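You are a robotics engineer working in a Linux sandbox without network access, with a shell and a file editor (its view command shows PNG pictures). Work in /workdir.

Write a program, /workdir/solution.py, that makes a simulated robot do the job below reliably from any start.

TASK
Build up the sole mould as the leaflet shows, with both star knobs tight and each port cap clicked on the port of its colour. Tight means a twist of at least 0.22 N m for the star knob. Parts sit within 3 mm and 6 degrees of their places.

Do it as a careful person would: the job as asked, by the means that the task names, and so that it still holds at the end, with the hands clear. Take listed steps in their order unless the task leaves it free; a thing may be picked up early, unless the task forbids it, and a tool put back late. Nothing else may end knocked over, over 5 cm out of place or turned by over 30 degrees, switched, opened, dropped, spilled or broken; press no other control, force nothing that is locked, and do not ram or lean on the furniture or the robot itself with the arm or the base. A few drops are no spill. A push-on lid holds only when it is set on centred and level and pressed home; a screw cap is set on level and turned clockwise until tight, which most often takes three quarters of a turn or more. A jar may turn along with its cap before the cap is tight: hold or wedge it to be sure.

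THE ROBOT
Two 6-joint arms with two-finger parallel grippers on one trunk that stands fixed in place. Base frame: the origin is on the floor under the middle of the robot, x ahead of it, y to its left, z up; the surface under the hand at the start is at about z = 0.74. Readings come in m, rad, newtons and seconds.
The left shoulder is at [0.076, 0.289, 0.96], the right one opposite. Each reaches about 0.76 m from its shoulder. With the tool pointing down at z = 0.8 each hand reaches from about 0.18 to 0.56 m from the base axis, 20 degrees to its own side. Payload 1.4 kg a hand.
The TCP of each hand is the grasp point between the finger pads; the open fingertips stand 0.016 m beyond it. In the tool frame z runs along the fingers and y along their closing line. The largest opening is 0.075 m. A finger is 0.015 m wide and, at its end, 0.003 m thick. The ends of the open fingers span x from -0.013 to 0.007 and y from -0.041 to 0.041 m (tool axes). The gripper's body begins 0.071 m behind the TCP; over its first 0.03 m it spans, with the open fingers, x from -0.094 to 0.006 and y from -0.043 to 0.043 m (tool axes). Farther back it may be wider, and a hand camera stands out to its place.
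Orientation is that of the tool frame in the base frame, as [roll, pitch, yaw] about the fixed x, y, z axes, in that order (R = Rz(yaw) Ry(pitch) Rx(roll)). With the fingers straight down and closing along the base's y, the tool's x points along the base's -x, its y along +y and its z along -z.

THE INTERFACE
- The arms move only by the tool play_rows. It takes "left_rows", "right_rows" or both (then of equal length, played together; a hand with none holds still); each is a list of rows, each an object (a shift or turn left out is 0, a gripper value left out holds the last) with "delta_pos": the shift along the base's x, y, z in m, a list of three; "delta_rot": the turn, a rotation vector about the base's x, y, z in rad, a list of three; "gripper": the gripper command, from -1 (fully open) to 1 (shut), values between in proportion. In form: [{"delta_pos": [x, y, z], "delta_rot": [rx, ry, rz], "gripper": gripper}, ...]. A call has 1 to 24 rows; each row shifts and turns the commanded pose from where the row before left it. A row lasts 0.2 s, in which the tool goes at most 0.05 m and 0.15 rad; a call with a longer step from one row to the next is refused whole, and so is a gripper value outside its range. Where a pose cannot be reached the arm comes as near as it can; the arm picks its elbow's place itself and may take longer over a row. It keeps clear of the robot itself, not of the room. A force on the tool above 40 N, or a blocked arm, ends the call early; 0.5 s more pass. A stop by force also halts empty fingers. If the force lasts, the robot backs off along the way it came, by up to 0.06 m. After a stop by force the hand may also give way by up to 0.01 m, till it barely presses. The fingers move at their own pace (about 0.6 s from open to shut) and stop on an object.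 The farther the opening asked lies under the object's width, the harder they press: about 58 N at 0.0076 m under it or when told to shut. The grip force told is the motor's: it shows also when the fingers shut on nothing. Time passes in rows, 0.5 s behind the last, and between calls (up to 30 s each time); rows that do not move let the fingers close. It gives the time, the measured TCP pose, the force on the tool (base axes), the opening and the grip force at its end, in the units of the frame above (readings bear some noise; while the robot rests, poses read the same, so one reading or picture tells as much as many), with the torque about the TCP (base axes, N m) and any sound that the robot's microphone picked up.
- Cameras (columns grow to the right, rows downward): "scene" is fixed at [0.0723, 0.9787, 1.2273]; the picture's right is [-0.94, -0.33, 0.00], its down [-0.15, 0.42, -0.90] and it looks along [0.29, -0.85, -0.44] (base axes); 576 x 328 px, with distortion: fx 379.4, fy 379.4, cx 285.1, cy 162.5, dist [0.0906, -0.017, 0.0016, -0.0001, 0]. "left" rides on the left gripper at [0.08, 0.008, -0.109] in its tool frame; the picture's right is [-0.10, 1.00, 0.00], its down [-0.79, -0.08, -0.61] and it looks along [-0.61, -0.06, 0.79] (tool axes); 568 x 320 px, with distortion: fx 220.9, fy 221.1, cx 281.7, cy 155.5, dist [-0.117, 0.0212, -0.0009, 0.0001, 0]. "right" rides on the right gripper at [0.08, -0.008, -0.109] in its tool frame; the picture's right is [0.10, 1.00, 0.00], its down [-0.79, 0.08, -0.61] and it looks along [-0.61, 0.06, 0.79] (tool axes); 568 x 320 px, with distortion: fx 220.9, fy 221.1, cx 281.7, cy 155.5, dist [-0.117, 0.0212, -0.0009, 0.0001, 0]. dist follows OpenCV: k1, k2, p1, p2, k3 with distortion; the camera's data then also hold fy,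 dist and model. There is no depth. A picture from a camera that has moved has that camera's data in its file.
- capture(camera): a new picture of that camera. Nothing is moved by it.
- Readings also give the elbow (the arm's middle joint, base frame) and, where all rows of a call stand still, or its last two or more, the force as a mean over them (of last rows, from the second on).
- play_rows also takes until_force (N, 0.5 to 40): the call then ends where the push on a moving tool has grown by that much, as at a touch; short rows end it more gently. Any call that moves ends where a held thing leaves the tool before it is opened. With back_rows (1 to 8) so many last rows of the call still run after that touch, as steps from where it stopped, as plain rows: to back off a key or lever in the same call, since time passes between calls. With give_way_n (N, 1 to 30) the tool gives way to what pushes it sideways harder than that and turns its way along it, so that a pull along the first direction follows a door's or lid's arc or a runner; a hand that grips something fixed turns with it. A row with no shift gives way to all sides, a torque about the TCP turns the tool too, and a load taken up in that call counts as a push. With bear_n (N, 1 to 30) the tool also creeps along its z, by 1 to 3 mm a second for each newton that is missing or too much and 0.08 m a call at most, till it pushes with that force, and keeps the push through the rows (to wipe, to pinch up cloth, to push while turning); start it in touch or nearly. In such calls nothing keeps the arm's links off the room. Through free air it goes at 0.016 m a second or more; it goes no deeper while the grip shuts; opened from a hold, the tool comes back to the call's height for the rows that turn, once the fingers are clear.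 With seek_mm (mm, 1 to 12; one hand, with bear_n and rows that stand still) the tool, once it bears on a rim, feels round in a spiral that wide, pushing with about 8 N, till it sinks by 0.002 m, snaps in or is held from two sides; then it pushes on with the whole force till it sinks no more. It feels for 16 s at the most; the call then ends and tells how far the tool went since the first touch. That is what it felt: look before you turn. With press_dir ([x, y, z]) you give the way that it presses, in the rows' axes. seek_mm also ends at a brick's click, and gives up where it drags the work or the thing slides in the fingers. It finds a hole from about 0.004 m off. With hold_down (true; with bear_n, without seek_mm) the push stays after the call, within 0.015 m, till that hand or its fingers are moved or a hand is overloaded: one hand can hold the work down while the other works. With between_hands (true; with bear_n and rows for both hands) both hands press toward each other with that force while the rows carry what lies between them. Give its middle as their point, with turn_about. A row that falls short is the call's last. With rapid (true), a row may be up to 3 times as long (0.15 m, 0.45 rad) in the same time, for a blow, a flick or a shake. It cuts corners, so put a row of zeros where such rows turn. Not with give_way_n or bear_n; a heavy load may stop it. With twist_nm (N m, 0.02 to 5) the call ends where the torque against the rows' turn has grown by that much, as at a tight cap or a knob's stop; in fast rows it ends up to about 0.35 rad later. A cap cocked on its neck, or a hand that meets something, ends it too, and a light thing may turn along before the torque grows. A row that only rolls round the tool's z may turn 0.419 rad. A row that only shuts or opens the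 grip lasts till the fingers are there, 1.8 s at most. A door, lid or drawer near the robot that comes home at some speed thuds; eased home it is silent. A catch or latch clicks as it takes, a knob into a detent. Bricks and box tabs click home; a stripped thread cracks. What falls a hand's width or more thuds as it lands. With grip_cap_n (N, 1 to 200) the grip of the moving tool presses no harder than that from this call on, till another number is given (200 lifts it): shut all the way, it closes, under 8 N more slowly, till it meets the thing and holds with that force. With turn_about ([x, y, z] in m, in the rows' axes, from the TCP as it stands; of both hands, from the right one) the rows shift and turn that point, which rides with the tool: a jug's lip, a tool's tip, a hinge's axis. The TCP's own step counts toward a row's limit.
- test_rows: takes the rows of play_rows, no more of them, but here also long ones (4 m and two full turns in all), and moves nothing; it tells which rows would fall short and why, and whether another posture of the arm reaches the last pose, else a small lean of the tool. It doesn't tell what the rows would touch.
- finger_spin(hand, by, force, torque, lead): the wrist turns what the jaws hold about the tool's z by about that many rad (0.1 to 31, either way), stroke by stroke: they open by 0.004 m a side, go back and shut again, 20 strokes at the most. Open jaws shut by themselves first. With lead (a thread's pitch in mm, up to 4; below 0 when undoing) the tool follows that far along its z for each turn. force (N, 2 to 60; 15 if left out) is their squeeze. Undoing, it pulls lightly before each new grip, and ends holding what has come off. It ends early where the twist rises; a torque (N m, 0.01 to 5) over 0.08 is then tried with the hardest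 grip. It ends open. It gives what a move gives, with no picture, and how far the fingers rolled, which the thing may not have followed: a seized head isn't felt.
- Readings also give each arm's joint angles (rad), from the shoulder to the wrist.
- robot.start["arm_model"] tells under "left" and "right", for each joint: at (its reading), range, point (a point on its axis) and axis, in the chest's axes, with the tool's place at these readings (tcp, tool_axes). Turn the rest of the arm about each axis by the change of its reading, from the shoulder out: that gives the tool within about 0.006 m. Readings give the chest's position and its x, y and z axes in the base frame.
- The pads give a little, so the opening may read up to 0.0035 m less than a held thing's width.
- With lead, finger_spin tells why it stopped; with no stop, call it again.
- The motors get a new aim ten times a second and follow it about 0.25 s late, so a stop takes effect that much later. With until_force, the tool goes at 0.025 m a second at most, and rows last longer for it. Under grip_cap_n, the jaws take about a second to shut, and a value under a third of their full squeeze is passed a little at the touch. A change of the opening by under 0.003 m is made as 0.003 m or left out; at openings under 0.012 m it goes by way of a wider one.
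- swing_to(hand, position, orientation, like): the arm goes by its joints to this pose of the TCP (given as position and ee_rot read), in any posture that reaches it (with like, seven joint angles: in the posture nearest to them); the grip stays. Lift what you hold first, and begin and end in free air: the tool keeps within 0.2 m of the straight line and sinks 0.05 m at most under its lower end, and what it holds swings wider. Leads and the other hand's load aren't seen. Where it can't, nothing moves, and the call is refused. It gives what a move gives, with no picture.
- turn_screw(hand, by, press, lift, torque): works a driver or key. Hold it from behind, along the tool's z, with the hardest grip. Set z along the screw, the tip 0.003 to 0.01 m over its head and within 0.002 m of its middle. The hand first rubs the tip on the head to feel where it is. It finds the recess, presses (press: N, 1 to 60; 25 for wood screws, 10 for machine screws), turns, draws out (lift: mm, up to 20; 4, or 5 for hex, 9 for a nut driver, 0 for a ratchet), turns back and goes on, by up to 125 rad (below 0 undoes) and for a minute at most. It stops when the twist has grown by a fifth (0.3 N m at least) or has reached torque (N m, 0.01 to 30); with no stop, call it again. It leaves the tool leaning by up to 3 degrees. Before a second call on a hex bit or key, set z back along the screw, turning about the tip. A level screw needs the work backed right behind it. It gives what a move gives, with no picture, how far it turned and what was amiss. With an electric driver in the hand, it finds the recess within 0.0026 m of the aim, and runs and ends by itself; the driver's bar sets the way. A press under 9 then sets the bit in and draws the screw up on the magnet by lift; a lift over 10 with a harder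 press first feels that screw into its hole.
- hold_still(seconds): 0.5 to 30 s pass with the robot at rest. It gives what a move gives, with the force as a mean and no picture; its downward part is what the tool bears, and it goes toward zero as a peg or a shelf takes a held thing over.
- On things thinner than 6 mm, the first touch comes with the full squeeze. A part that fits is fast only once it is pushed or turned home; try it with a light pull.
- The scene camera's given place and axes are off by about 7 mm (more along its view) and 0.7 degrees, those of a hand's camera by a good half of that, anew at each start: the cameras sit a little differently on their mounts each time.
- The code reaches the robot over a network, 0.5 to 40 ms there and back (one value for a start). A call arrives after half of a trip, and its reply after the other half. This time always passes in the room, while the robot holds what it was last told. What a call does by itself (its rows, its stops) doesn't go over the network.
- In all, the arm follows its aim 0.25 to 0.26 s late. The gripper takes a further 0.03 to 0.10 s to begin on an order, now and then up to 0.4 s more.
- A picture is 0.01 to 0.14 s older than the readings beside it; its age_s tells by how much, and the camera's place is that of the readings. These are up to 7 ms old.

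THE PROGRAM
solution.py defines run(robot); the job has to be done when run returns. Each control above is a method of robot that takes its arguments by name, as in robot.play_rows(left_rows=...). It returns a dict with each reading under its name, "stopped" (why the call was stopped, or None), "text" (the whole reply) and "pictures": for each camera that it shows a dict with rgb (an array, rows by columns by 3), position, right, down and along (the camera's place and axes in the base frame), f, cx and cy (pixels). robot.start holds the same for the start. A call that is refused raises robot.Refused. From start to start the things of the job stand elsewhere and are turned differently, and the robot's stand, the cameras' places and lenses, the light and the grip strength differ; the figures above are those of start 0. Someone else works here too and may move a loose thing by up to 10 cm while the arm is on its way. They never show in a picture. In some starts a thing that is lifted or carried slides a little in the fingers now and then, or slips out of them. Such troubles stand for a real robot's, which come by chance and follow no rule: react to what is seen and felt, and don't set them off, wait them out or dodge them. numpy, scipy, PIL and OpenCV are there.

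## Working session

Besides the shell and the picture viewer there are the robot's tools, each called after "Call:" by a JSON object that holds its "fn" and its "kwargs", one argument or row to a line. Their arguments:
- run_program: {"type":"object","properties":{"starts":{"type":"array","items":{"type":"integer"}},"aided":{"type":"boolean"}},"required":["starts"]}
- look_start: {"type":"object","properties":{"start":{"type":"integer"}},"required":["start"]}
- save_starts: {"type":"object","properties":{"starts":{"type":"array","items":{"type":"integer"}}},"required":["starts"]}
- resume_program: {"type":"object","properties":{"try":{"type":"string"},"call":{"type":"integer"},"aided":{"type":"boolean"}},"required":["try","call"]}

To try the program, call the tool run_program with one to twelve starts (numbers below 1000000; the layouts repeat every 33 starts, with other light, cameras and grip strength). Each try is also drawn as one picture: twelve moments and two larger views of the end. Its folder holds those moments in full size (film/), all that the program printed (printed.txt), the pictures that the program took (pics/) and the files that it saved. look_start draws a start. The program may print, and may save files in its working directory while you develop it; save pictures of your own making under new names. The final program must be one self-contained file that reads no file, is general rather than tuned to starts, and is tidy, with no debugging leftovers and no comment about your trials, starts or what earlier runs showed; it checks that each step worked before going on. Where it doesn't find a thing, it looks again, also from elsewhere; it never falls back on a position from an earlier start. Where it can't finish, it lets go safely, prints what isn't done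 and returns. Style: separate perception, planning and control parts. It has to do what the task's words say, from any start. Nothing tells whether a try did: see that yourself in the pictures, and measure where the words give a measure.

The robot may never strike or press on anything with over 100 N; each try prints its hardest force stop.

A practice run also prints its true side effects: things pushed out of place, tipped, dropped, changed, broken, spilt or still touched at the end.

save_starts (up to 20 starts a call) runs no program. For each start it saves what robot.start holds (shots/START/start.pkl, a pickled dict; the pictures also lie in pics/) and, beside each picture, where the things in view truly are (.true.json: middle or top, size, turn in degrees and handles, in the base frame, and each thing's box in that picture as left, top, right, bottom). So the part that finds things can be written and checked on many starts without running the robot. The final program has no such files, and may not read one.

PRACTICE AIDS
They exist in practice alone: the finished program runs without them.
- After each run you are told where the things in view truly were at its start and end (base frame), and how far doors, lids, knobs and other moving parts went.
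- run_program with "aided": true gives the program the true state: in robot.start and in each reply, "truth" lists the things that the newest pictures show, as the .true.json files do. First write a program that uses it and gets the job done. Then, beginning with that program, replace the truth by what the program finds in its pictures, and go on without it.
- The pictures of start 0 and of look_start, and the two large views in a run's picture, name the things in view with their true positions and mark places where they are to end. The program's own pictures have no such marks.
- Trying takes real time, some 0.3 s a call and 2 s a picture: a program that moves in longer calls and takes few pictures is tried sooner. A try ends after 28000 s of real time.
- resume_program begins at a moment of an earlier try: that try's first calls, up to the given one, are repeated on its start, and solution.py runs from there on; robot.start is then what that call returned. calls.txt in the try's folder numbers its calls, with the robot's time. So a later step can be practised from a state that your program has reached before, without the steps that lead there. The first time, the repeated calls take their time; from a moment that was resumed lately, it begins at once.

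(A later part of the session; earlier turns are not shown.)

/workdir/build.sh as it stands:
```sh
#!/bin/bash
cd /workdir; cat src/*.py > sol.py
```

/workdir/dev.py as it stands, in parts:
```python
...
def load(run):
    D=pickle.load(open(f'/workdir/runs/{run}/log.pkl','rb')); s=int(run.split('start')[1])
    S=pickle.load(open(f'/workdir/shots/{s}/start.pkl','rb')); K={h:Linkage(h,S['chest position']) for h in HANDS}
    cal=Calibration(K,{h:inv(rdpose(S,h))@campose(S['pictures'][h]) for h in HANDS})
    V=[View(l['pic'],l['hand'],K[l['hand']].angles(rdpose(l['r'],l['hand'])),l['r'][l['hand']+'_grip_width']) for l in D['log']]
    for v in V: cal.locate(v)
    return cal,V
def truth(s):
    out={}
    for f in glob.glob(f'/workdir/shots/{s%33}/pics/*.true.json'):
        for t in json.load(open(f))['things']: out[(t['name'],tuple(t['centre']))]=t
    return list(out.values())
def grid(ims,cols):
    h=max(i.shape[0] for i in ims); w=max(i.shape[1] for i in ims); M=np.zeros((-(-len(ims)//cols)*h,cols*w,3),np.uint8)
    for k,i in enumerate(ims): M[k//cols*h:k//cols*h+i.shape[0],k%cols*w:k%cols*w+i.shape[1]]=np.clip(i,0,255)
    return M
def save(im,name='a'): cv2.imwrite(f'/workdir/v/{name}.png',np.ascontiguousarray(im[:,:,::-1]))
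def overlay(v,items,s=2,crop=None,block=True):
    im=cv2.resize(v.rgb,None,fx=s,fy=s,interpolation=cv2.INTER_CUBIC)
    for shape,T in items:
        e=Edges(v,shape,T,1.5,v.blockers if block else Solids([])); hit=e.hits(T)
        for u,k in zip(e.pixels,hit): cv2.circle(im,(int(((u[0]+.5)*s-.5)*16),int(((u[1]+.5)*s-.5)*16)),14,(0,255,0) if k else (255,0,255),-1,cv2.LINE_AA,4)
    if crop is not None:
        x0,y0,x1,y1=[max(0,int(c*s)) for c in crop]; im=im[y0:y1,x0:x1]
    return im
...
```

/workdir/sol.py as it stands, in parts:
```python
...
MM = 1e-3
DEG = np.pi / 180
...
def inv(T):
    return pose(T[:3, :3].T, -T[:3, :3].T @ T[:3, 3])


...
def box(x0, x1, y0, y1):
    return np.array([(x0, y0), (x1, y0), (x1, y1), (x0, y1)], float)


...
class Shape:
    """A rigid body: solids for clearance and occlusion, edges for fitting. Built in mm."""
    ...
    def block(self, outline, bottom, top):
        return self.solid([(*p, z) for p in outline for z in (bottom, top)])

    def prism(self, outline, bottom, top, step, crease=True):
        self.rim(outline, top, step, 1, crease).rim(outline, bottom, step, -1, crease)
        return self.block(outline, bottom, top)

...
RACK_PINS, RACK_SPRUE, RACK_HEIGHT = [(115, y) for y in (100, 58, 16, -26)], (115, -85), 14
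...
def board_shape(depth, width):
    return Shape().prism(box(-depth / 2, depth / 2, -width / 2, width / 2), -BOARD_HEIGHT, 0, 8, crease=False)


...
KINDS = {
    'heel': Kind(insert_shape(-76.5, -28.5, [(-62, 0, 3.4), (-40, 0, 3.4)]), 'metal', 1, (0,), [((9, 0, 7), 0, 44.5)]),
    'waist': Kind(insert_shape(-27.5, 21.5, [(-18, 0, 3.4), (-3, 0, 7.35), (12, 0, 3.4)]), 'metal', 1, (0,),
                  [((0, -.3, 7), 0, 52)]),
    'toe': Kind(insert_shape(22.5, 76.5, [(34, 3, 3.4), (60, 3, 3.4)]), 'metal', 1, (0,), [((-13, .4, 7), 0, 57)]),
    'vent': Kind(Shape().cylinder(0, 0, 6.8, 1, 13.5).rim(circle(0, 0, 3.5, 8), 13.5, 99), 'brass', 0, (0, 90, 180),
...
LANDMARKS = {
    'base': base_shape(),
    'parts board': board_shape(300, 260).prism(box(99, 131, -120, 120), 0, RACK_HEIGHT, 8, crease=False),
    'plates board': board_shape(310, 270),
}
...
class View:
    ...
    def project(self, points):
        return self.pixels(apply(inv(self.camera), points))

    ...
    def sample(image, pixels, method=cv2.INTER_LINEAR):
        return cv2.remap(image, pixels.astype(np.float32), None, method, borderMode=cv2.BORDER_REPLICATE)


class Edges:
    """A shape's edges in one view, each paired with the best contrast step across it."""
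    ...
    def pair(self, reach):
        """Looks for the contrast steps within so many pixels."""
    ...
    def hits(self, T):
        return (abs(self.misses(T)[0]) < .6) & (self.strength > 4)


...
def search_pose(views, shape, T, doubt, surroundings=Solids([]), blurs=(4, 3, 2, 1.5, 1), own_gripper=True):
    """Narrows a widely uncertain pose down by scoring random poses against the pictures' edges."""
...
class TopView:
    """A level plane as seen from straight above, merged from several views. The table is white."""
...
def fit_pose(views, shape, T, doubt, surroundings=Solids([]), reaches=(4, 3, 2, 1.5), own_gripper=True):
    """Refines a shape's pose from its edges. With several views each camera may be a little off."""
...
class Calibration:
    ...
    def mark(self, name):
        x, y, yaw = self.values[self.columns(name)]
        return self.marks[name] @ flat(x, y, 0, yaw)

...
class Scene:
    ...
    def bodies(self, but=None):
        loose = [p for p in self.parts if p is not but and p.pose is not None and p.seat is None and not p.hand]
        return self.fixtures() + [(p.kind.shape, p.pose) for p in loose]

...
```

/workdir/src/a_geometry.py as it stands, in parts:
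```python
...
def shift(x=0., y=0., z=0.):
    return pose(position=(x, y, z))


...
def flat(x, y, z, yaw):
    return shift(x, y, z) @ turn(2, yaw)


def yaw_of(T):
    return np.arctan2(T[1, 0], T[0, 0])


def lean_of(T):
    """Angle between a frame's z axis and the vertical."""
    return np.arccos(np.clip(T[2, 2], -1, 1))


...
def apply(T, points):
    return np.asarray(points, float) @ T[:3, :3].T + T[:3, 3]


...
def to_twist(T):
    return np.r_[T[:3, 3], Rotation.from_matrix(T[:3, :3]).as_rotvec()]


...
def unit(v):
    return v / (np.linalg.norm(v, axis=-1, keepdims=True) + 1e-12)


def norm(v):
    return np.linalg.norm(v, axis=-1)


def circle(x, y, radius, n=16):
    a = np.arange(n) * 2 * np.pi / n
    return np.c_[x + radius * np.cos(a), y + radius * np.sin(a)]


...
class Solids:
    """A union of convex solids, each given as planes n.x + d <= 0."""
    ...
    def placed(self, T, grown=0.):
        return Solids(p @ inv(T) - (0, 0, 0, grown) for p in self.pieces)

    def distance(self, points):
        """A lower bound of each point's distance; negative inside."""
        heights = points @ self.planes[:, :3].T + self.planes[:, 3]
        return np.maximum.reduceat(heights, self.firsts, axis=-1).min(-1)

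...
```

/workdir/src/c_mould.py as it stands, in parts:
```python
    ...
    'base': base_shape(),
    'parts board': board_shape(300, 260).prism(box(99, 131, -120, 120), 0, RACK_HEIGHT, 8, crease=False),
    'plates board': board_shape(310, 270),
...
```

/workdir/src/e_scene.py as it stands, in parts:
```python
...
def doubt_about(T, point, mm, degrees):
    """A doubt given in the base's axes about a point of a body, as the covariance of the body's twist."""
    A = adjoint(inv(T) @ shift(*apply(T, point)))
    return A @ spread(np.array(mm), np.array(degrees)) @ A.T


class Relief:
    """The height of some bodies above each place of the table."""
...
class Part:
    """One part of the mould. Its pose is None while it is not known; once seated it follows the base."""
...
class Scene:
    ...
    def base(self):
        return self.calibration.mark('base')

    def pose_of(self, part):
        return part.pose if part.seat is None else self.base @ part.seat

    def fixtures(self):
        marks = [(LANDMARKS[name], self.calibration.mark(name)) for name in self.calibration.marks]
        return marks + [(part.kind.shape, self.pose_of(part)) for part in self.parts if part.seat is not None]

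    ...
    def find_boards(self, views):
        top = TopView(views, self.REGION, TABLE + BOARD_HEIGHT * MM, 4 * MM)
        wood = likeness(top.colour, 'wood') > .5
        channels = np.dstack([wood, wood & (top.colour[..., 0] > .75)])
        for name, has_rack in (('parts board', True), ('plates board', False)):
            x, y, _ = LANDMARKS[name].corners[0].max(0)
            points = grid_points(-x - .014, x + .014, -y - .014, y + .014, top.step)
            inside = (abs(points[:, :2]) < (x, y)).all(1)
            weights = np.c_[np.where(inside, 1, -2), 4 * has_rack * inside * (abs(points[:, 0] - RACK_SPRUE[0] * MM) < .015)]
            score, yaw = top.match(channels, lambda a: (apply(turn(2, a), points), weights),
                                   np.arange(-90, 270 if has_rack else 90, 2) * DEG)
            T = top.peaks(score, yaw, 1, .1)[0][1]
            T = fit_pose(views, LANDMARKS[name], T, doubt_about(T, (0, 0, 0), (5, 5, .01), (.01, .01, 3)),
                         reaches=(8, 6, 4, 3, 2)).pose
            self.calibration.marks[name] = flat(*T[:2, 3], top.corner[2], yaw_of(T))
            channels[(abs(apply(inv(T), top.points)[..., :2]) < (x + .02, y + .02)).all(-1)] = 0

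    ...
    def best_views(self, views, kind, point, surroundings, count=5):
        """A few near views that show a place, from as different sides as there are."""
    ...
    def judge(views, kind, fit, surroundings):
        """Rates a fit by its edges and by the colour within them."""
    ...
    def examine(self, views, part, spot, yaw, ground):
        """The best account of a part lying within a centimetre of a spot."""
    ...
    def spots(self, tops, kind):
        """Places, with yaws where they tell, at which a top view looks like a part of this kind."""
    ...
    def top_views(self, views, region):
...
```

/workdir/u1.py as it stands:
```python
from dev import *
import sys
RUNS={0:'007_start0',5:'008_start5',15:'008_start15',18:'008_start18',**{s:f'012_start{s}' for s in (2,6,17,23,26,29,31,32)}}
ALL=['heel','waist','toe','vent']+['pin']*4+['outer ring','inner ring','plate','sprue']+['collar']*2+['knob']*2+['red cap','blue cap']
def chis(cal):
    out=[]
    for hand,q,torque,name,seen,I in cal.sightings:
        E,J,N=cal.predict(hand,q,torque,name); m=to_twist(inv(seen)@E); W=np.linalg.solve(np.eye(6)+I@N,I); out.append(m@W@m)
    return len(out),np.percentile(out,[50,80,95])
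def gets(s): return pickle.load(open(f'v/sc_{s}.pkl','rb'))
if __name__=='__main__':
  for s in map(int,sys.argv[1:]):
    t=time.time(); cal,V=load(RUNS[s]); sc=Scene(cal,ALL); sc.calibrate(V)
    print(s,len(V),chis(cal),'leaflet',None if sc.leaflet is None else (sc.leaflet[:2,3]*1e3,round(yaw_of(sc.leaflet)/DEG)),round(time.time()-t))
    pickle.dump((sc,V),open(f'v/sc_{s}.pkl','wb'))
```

```bash
cd /workdir; cat >> src/e_scene.py <<'E'

    def rack_places(self, name):
        places = {'pin': [(*p, 0) for p in RACK_PINS], 'sprue': [(*RACK_SPRUE, RACK_HEIGHT - 8)]}.get(name, [])
        return [self.calibration.mark('parts board') @ shift(*np.array(p) * MM) for p in places]

    def confirm(self, views, part, T, doubt):
        """Fits a part where it is expected."""
        point = apply(T, part.kind.middle)
        surroundings = self.surroundings(point, part.kind.radius, part)
        views = self.best_views(views, part.kind, point, surroundings)
        return self.judge(views, part.kind, fit_pose(views, part.kind.shape, T, doubt, surroundings), surroundings)

    def taken(self, kind, T):
        """Whether something else is known to be there."""
        points = apply(T, kind.body)
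        others = [(p.kind, self.pose_of(p)) for p in self.parts if not p.hand and self.pose_of(p) is not None]
        return any((other.shape.solids.placed(U).distance(points) < 0).mean() > .25
                   or (kind.shape.solids.placed(T).distance(apply(U, other.body)) < 0).mean() > .25 for other, U in others)

    def search(self, views, region=REGION):
        """Looks in some pictures for all parts whose place is not known."""
        tops, ground, finds = self.top_views(views, region), Relief(self.fixtures()), []
        missing = [p for p in self.parts if self.pose_of(p) is None and not p.hand]
        for name, part in {p.name: p for p in missing}.items():
            kind = part.kind
            found = [self.confirm(views, part, T, doubt_about(T, (0, 0, 0), (1.5, 1.5, .4), (1.5, 1.5, 1)))
                     for T in self.rack_places(name)]
            for spot, yaw in self.spots(tops, kind):
                if sum(sure(f) for f in found) >= sum(p.name == name for p in missing) and not kind.symmetry == 1:
                    break
                found.append(self.examine(views, part, spot, yaw, ground))
            finds += [(name, find) for find in found if find]
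        self.debug = finds
        for name, find in sorted(finds, key=lambda f: -f[1].share * min(f[1].paint, .6)):
            part = next((p for p in missing if p.name == name and p.pose is None), None)
            if part and plausible(find) and not self.taken(part.kind, find.pose):
                part.pose = find.pose


def sure(find):
    return False


def plausible(find):
    return find is not None and find.share > .45 and find.paint > .3
E
./build.sh
cat > u2.py <<'E'
from u1 import *
TN={'heel insert':'heel','waist insert':'waist','toe insert':'toe','vent plug':'vent','guide pin':'pin','outer side ring':'outer ring','inner side ring':'inner ring','core plate':'plate','sprue bush':'sprue','clamp collar':'collar','star knob':'knob','red port cap':'red cap','blue port cap':'blue cap'}
def true_things(s,sc):
    tr=truth(s); b=[t for t in tr if t['name']=='mould base'][0]; G=sc.base@inv(flat(*b['centre'][:2],.76,b['yaw']*DEG))
    return [(TN[t['name']],apply(G,t['centre']),t) for t in tr if t['name'] in TN]
if __name__=='__main__':
  for s in map(int,sys.argv[2:]):
    sc,V=gets(s); sc.parts=[Part(k) for k in ALL]; t=time.time(); sc.search(V); tt=true_things(s,sc); line=[]
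    for p in sc.parts:
        if p.pose is None: line.append(p.name+' MISSING'); continue
        m=apply(p.pose,p.kind.middle); c=[(norm(m-x),t_) for n,x,t_ in tt if n==p.name]; f=[f for n,f in sc.debug if f.pose is p.pose][0]
        d,t_=min(c,key=lambda c:c[0]) if c else (1,None)
        e='?' if d>.03 else f"{d*1e3:.1f}"+(f"/tilt{lean_of(p.pose)/DEG:.0f}({t_['tilt']})" if abs(lean_of(p.pose)/DEG-t_['tilt'])>2 or t_['tilt']>2 else '')
        line.append(f'{p.name[:5]} {e} {f.share*100:.0f} {f.paint*100:.0f}')
    used=[p.pose for p in sc.parts if p.pose is not None]
    wrong=sorted([(f.share,f.paint,n) for n,f in sc.debug if not any(f.pose is u for u in used) and f.paint>.2 and not any(p.name==n and p.pose is not None and norm(apply(p.pose,p.kind.middle)-apply(f.pose,p.kind.middle))<.006 for p in sc.parts)],reverse=True)[:5]
    print(s,f'{time.time()-t:.0f}s',' | '.join(line),'\n   false:',' '.join(f'{n} {a*100:.0f} {b*100:.0f};' for a,b,n in wrong))
    pickle.dump((sc,V),open(f'v/sc_{s}.pkl','wb'))
E
(python u2.py - 2 6 & python u2.py - 17 26; wait)
```

```text
17 46s heel 1.5 100 97 | waist 1.1 100 97 | toe 1.1 100 99 | vent 1.1 70 81 | pin 1.1 87 98 | pin 1.5 85 98 | pin 1.0 84 98 | pin 0.7 72 98 | outer 0.9 100 97 | inner 1.0 99 87 | plate 3.1 81 58 | sprue 8.9/tilt91(90) 56 95 | colla 0.9 83 89 | colla ? 80 91 | knob ? 80 88 | knob MISSING | red cap MISSING | blue cap MISSING 
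   false: inner ring 76 96; outer ring 72 86; collar 70 33; collar 65 85; vent 65 82;
26 46s heel 0.9 100 98 | waist 1.3 100 99 | toe 1.3 100 99 | vent ? 52 98 | pin ? 74 64 | pin ? 50 97 | pin ? 46 99 | pin MISSING | outer 2.5 95 98 | inner 1.9 100 83 | plate 3.8 82 58 | sprue 6.1/tilt0(180) 67 96 | colla 0.6 74 99 | colla 0.8 66 95 | knob ? 61 97 | knob 1.5/tilt90(90) 58 73 | red c ? 45 99 | blue cap MISSING 
   false: outer ring 77 79; inner ring 77 96; plate 52 64; inner ring 51 72; outer ring 49 73;
2 49s heel MISSING | waist 2.6 100 99 | toe 3.5 92 96 | vent 1.9 89 95 | pin ? 76 97 | pin ? 65 50 | pin ? 48 96 | pin ? 46 95 | outer 2.1 100 96 | inner 2.0 100 84 | plate 3.1 88 58 | sprue 3.6 72 99 | colla 1.8 91 96 | colla 3.1 85 98 | knob 1.8 70 97 | knob ? 68 92 | red cap MISSING | blue  ? 48 94 
   false: inner ring 77 95; outer ring 74 80; collar 71 91; collar 65 56; pin 56 56;
6 49s heel 1.5 88 99 | waist 1.1 99 99 | toe 1.6 91 99 | vent 1.3 76 76 | pin ? 47 99 | pin ? 46 77 | pin MISSING | pin MISSING | outer 2.2 98 99 | inner 2.5 100 86 | plate 4.1 82 61 | sprue 1.6/tilt90(90) 53 98 | colla 0.6 91 92 | colla ? 69 83 | knob ? 80 98 | knob 1.1 59 94 | red c ? 60 84 | blue  ? 51 93 
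   false: outer ring 76 84; inner ring 74 99; collar 63 89; collar 61 89; inner ring 56 81;
```

```bash
cd /workdir; cat > u3.py <<'E'
from u2 import *
def topmap(sc,V,region=(.15,.75,-.4,.7),step=.0015):
    top=TopView(V,region,TABLE+.014,step); im=np.ascontiguousarray(np.clip(top.colour*170,0,255).astype(np.uint8))
    for shape,T in sc.bodies():
        for c in shape.corners:
            cv2.polylines(im,[cv2.convexHull(np.int32((apply(T,c)[:,:2]-top.corner[:2])/step*16))],True,(0,255,0),1,cv2.LINE_AA,4)
    return np.rot90(im[::-1])
if __name__=='__main__':
    ims=[]
    for s in map(int,sys.argv[1:]):
        sc,V=gets(s); ims.append(topmap(sc,V)); print(s,[(n,(sc.calibration.mark(n)[:2,3]*1e3).round(),round(yaw_of(sc.calibration.mark(n))/DEG)) for n in LANDMARKS])
    save(grid(ims,2))
E
python u3.py 2 6 17 26
```

```text
2 [('base', array([374., 159.]), -28), ('parts board', array([ 405., -149.]), 0), ('plates board', array([394., 464.]), 10)]
6 [('base', array([516., 220.]), -152), ('parts board', array([510., -96.]), 0), ('plates board', array([501., 513.]), 4)]
17 [('base', array([528., 141.]), -91), ('parts board', array([ 486., -159.]), -1), ('plates board', array([509., 461.]), -4)]
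26 [('base', array([432., 221.]), -164), ('parts board', array([455., -97.]), 1), ('plates board', array([451., 523.]), -1)]
```

View /workdir/v/a.png

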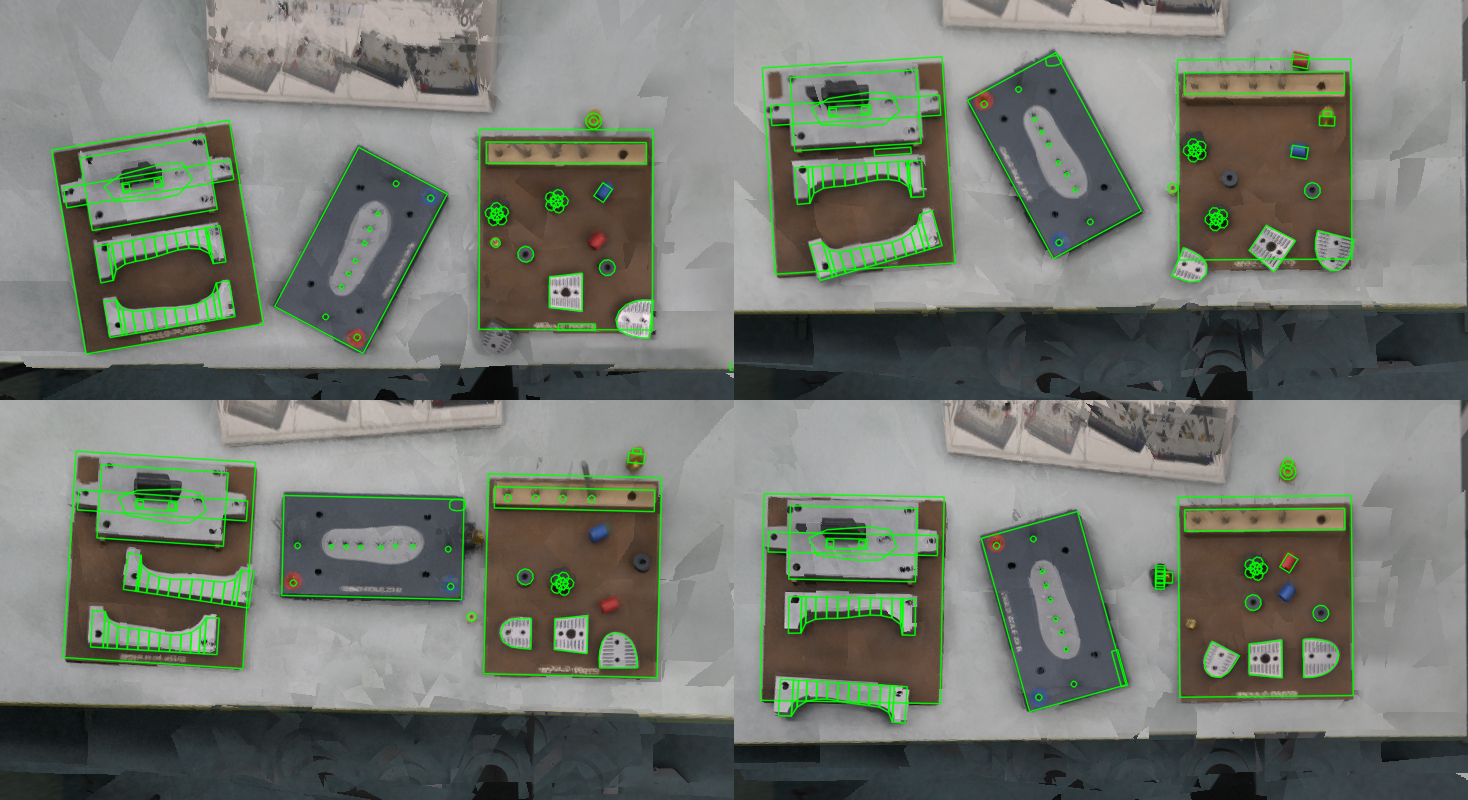

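```bash
cd /workdir; cat >> dev.py <<'E'
def zoom(v,X,r,n=190,items=(),block=None,gain=1.):
    e=v.camera[:3,3]; z=unit(X-e); x=unit(np.cross(z,(0,0,1.001))); y=np.cross(z,x); a=(np.arange(n)+.5)/n*2*r-r
    P=X+a[None,:,None]*x+a[:,None,None]*y; im=np.clip(v.sample(v.rgb,v.project(P),cv2.INTER_CUBIC)*gain,0,255).astype(np.uint8)
    for shape,T in items:
        ed=Edges(v,shape,T,v.blockers+(block or Solids([]))).pair(1.5); hit=ed.hits(T); Q=apply(T,ed.points)-e; Q=Q/(Q@z)[:,None]*norm(X-e)
        for u,k in zip((np.c_[Q@x,Q@y]+r)/2/r*n-.5,hit): cv2.circle(im,tuple(np.int32(u*16)),16,(0,255,0) if k else (255,0,255),-1,cv2.LINE_AA,4)
    cv2.putText(im,'%d %d'%(np.degrees(np.arccos(-z[2])),norm(X-e)*1e3),(2,12),0,.4,(255,255,0),1); return im
E
cat > m14.py <<'E'
from u2 import *
ims=[]
for s,names in ((26,['red cap','knob','sprue','pin']),(6,['blue cap','sprue','vent'])):
    sc,V=gets(s)
    for nm in names:
        F=sorted([f for n,f in sc.debug if n==nm and f.paint>.5],key=lambda f:-f.share); f=F[0] if nm!='pin' else [f for n,f in sc.debug if n==nm][0]
        k=KINDS[nm]; X=apply(f.pose,k.middle); W=sc.best_views(V,k,X,Solids([]),4); print(s,nm,f.share,f.paint)
        ims+=[zoom(v,X,k.radius*1.3,160,[(k.shape,f.pose)]*j,gain=1.3) for v in W for j in (0,1)]
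save(grid(ims,8))
E
python m14.py
```

```text
26 red cap 0.4523809523809524 0.9900990099009901
26 knob 0.6146788990825688 0.9693518292171517
26 sprue 0.6708860759493671 0.9565566882549305
26 pin 0.34554973821989526 0.9803921568627451
6 blue cap 0.5094339622641509 0.9260846965866332
6 sprue 0.5277777777777778 0.9818801999328662
6 vent 0.7586206896551724 0.764297315666641
```

View /workdir/v/a.png

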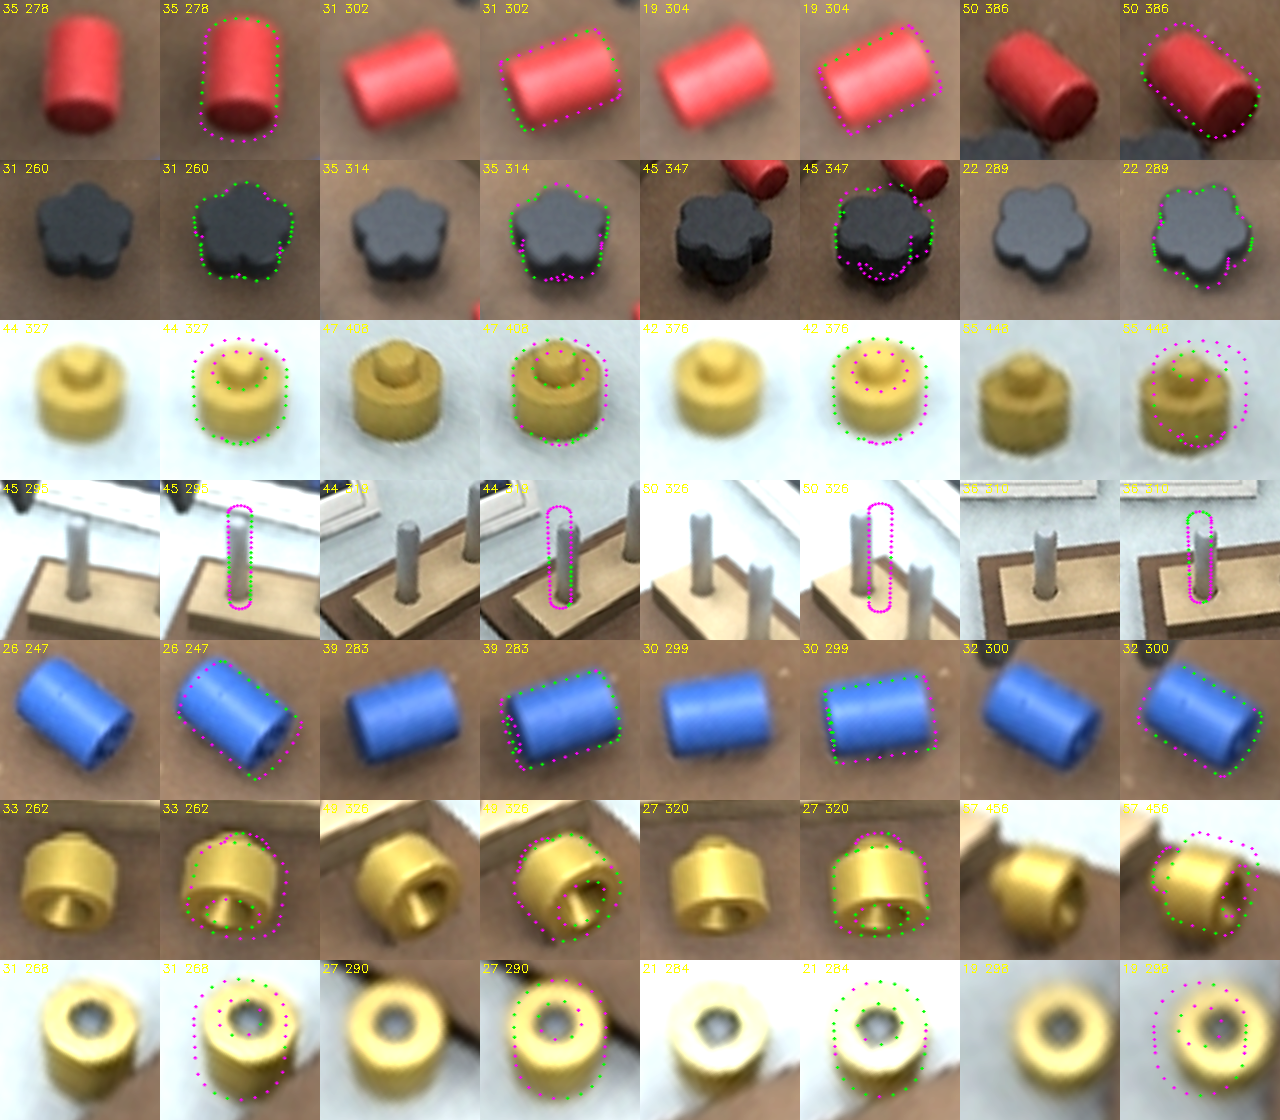

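```bash
cd /workdir; cat > m15.py <<'E'
from u2 import *
rack=Shape().prism(box(99,131,-120,120),0,14,8,False); brd=board_shape(300,260)
for s in (2,6,17,23,26,29,31,32):
    cal,V=pickle.load(open(f'v/cal_{s}.pkl','rb')); sc,W=gets(s); B=cal.mark('parts board')
    f=fit_pose(V,rack,B,doubt_about(B,(.115,0,0),(3,3,2),(.01,.01,1)),reaches=(5,3,2,1.5))
    d=to_twist(inv(inv(cal.mark('base'))@B)@inv(sc.base)@sc.calibration.mark('parts board'))
    d2=to_twist(inv(inv(cal.mark('base'))@cal.mark('plates board'))@inv(sc.base)@sc.calibration.mark('plates board'))
    print(s,'rack',apply(inv(B)@f.pose,(.115,0,0))*1e3,f.hits,f.edges,'new board vs old',d[:2]*1e3,round(d[5]/DEG,2),d2[:2]*1e3)
sc,V=gets(26)
save(grid([overlay(v,[(LANDMARKS[n],sc.calibration.mark(n)) for n in LANDMARKS],1.2) for v in (V[2],V[3],V[16],V[17])],2))
E
sed -i 's/e=Edges(v,shape,T,1.5,v.blockers if block else Solids(\[\]))/e=Edges(v,shape,T,v.blockers if block else Solids([])).pair(1.5)/' dev.py; python m15.py
```

```text
2 rack [115.6  -0.   -1. ] 731 931 new board vs old [5.8 0. ] -0.03 [0.1 0. ]
6 rack [115.1   0.3  -0.4] 809 993 new board vs old [13.7 -0.1] 0.03 [ 0.  -0.1]
17 rack [115.8   0.   -1.1] 754 918 new board vs old [ 0.1 -0. ] -0.0 [ 0. -0.]
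23 rack [116.   -0.   -1.3] 632 897 new board vs old [ 0.1 -0.1] -0.01 [-0.  0.]
26 rack [115.4   0.2  -0.8] 810 989 new board vs old [6.6 0.3] 0.04 [ 0.1 -0. ]
29 rack [115.6   0.1  -1.3] 702 1008 new board vs old [ 0. -0.] -0.0 [0. 0.]
31 rack [115.5   0.1  -0.6] 834 1040 new board vs old [15.1 -0.2] 0.0 [ 0. -0.]
32 rack [115.7  -0.3  -1.4] 784 955 new board vs old [ 0.1 -0. ] -0.0 [0. 0.]
```

View /workdir/v/a.png

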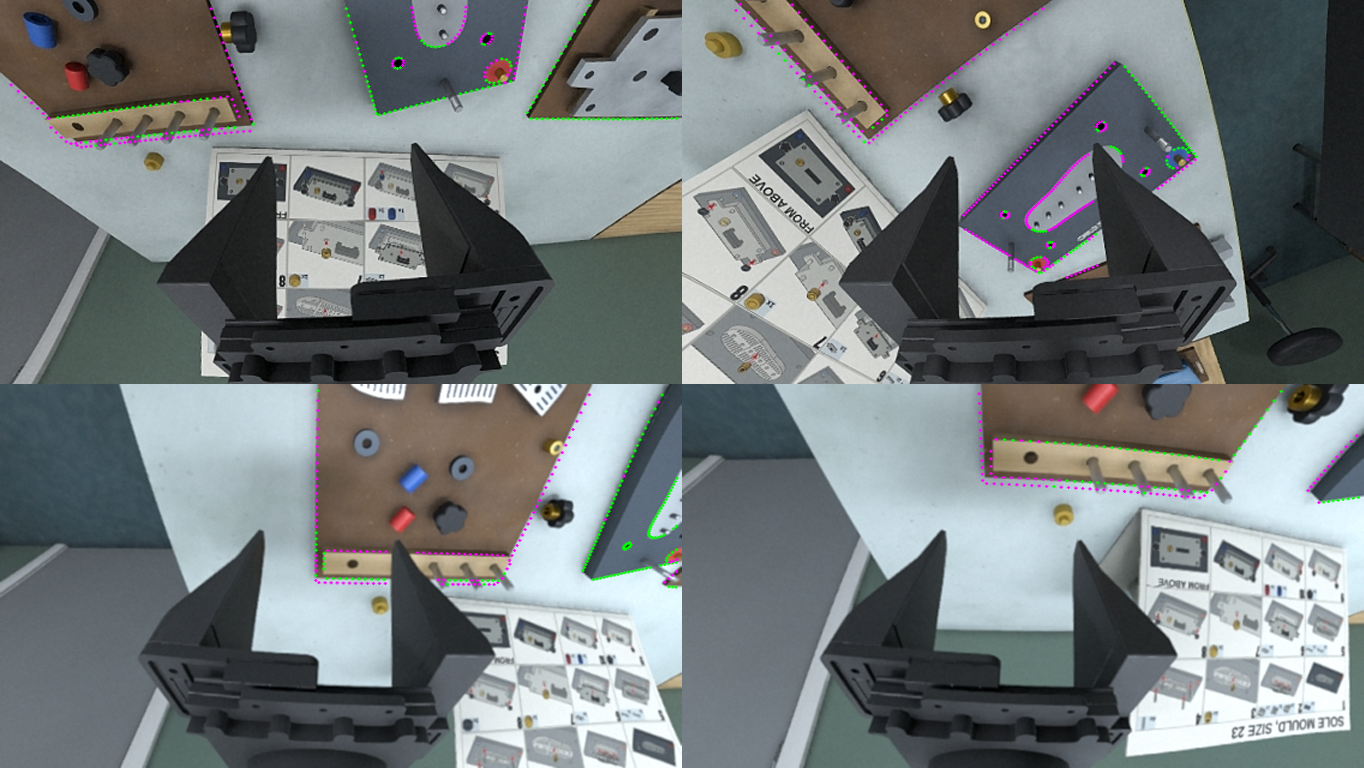

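```bash
cd /workdir; python - <<'E'
s=open('src/c_mould.py').read()
s=s.replace("prism(box(99, 131, -120, 120), 0, RACK_HEIGHT, 8, crease=False)","block(box(99.5, 131.5, -120, 120), 0, RACK_HEIGHT)")
open('src/c_mould.py','w').write(s)
s=open('src/e_scene.py').read()
s=s.replace("""            T = fit_pose(views, LANDMARKS[name], T, doubt_about(T, (0, 0, 0), (5, 5, .01), (.01, .01, 3)),
                         reaches=(8, 6, 4, 3, 2)).pose
""","""            doubt = doubt_about(T, (0, 0, 0), (8, 8, .01), (.01, .01, 2))
            T = search_pose(views, LANDMARKS[name], T, doubt, blurs=(3, 2))
            T = fit_pose(views, LANDMARKS[name], T, doubt, reaches=(5, 4, 3, 2)).pose
""")
open('src/e_scene.py','w').write(s)
E
./build.sh; (python u1.py 0 5 15 18 2 6 & python u1.py 17 23 26 29 31 32; wait); python m15.py; python -m cProfile -s cumtime u2.py - 26 | head -50 | cut -c1-260
```

```text
17 27 (70, array([ 6.6, 14.5, 49.3])) leaflet (array([708., 164.]), 4) 16
23 27 (71, array([ 7.2, 17.1, 48.9])) leaflet (array([608.,  40.]), 0) 13
26 27 (72, array([ 6.6, 15.8, 27.4])) leaflet (array([656., 176.]), -7) 13
29 27 (65, array([ 7. , 11.6, 21.1])) leaflet (array([552.,  84.]), 11) 16
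31 27 (69, array([ 6.9, 15.1, 32.4])) leaflet (array([700., 276.]), -2) 12
32 27 (69, array([ 9.4, 15.6, 26.4])) leaflet (array([604., 192.]), -4) 14
0 41 (96, array([ 6.3, 12.3, 22.8])) leaflet (array([620., 236.]), -5) 20
5 66 (147, array([10.5, 19. , 48.4])) leaflet (array([624.,  64.]), 0) 26
15 66 (154, array([ 8.4, 15. , 30.9])) leaflet (array([656.,  60.]), 1) 25
18 66 (152, array([ 8.8, 15.3, 27.7])) leaflet (array([616., 112.]), -4) 28
2 27 (68, array([ 7.2, 15.5, 31. ])) leaflet (array([600., 176.]), -3) 10
6 27 (74, array([ 6. , 18.7, 42.8])) leaflet (array([716., 176.]), -2) 9
2 rack [115.6  -0.   -1. ] 731 931 new board vs old [-0. -0.] -0.0 [ 0. -0.]
6 rack [115.1   0.3  -0.4] 809 993 new board vs old [0. 0.] -0.01 [0. 0.]
17 rack [115.8   0.   -1.1] 754 918 new board vs old [ 0. -0.] -0.01 [-0. -0.]
23 rack [116.   -0.   -1.3] 632 897 new board vs old [-0. -0.] 0.0 [-0.  0.]
26 rack [115.4   0.2  -0.8] 810 989 new board vs old [ 0.1 -0. ] 0.01 [0. 0.]
29 rack [115.6   0.1  -1.3] 702 1008 new board vs old [-0.  0.] -0.0 [0. 0.]
31 rack [115.5   0.1  -0.6] 834 1040 new board vs old [-0. -0.] -0.01 [0. 0.]
32 rack [115.7  -0.3  -1.4] 784 955 new board vs old [ 0. -0.] 0.0 [0. 0.]
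26 41s heel 0.7 100 99 | waist 1.0 100 99 | toe 0.8 100 99 | vent 1.0 60 87 | pin 1.3 78 98 | pin 1.3 66 98 | pin 1.8 66 98 | pin 1.1 66 98 | outer 2.0 95 98 | inner 1.8 100 83 | plate 3.7 82 57 | sprue 5.5/tilt0(180) 67 96 | colla 0.6 96 99 | colla 0.8 86 95 
   false: outer ring 77 79; inner ring 76 96; vent 51 99; inner ring 51 72; pin 51 99;
         9991231 function calls (9974222 primitive calls) in 41.844 seconds

   Ordered by: cumulative time

   ncalls  tottime  percall  cumtime  percall filename:lineno(function)
    535/1    0.005    0.000   41.847   41.847 {built-in method builtins.exec}
        1    0.002    0.002   41.847   41.847 u2.py:1(<module>)
        1    0.004    0.004   41.200   41.200 sol.py:1160(search)
     5866    0.143    0.000   25.912    0.004 {built-in method builtins.sum}
       62    0.075    0.001   22.499    0.363 sol.py:1092(examine)
       75    0.014    0.000   15.797    0.211 sol.py:1112(spots)
        8    0.427    0.053   15.154    1.894 sol.py:686(match)
     2523    0.016    0.000   13.955    0.006 sol.py:695(<genexpr>)
     1682   13.939    0.008   13.939    0.008 {filter2D}
     6111    1.036    0.000   10.806    0.002 sol.py:596(agreement)
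      109    0.005    0.000   10.436    0.096 sol.py:1079(settle_fit)
   231930    8.696    0.000    8.696    0.000 {method 'reduce' of 'numpy.ufunc' objects}
     8742    0.424    0.000    7.203    0.001 sol.py:583(__init__)
     8728    0.103    0.000    6.530    0.001 sol.py:555(crop)
     7647    0.018    0.000    6.519    0.001 sol.py:1106(<genexpr>)
      140    0.227    0.002    5.445    0.039 sol.py:714(fit_pose)
       26    0.023    0.001    4.853    0.187 sol.py:657(search_pose)
      465    0.036    0.000    4.796    0.010 sol.py:663(<genexpr>)
     9583    0.838    0.000    3.259    0.000 sol.py:206(outline)
    11916    0.012    0.000    3.197    0.000 {method 'min' of 'numpy.ndarray' objects}
    12482    0.008    0.000    3.187    0.000 _methods.py:45(_amin)
    12486    0.010    0.000    3.157    0.000 {method 'max' of 'numpy.ndarray' objects}
    13052    0.005    0.000    3.149    0.000 _methods.py:41(_amax)
    47424    1.797    0.000    2.841    0.000 sol.py:523(pixels)
        1    0.006    0.006    2.655    2.655 sol.py:1131(top_views)
        2    0.284    0.142    2.614    1.307 sol.py:673(__init__)
     6116    0.196    0.000    2.069    0.000 sol.py:643(edge_field)
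    11241    0.136    0.000    2.065    0.000 sol.py:549(shows)
       56    0.024    0.000    2.021    0.036 sol.py:677(<genexpr>)
       54    0.256    0.005    1.996    0.037 sol.py:568(look_at)
    20824    0.833    0.000    1.866    0.000 sol.py:146(hide)
       72    0.003    0.000    1.580    0.022 __init__.py:1(<module>)
    23272    0.016    0.000    1.420    0.000 {method 'mean' of 'numpy.ndarray' objects}
   114298    0.506    0.000    1.415    0.000 _linalg.py:2623(norm)
    23285    0.168    0.000    1.404    0.000 _methods.py:117(_mean)
     2631    0.234    0.000    1.377    0.001 sol.py:608(pair)
    83052    0.076    0.000    1.335    0.000 sol.py:105(norm)
    14751    0.018    0.000    1.062    0.000 sol.py:575(sample)
    22404    0.120    0.000    1.048    0.000 sol.py:130(__init__)
    14751    0.971    0.000    0.971    0.000 {remap}
    93036    0.264    0.000    0.942    0.000 numeric.py:1482(moveaxis)
     7893    0.127    0.000    0.844    0.000 sol.py:634(equations)
    14768    0.275    0.000    0.756    0.000 numeric.py:1556(cross)
```

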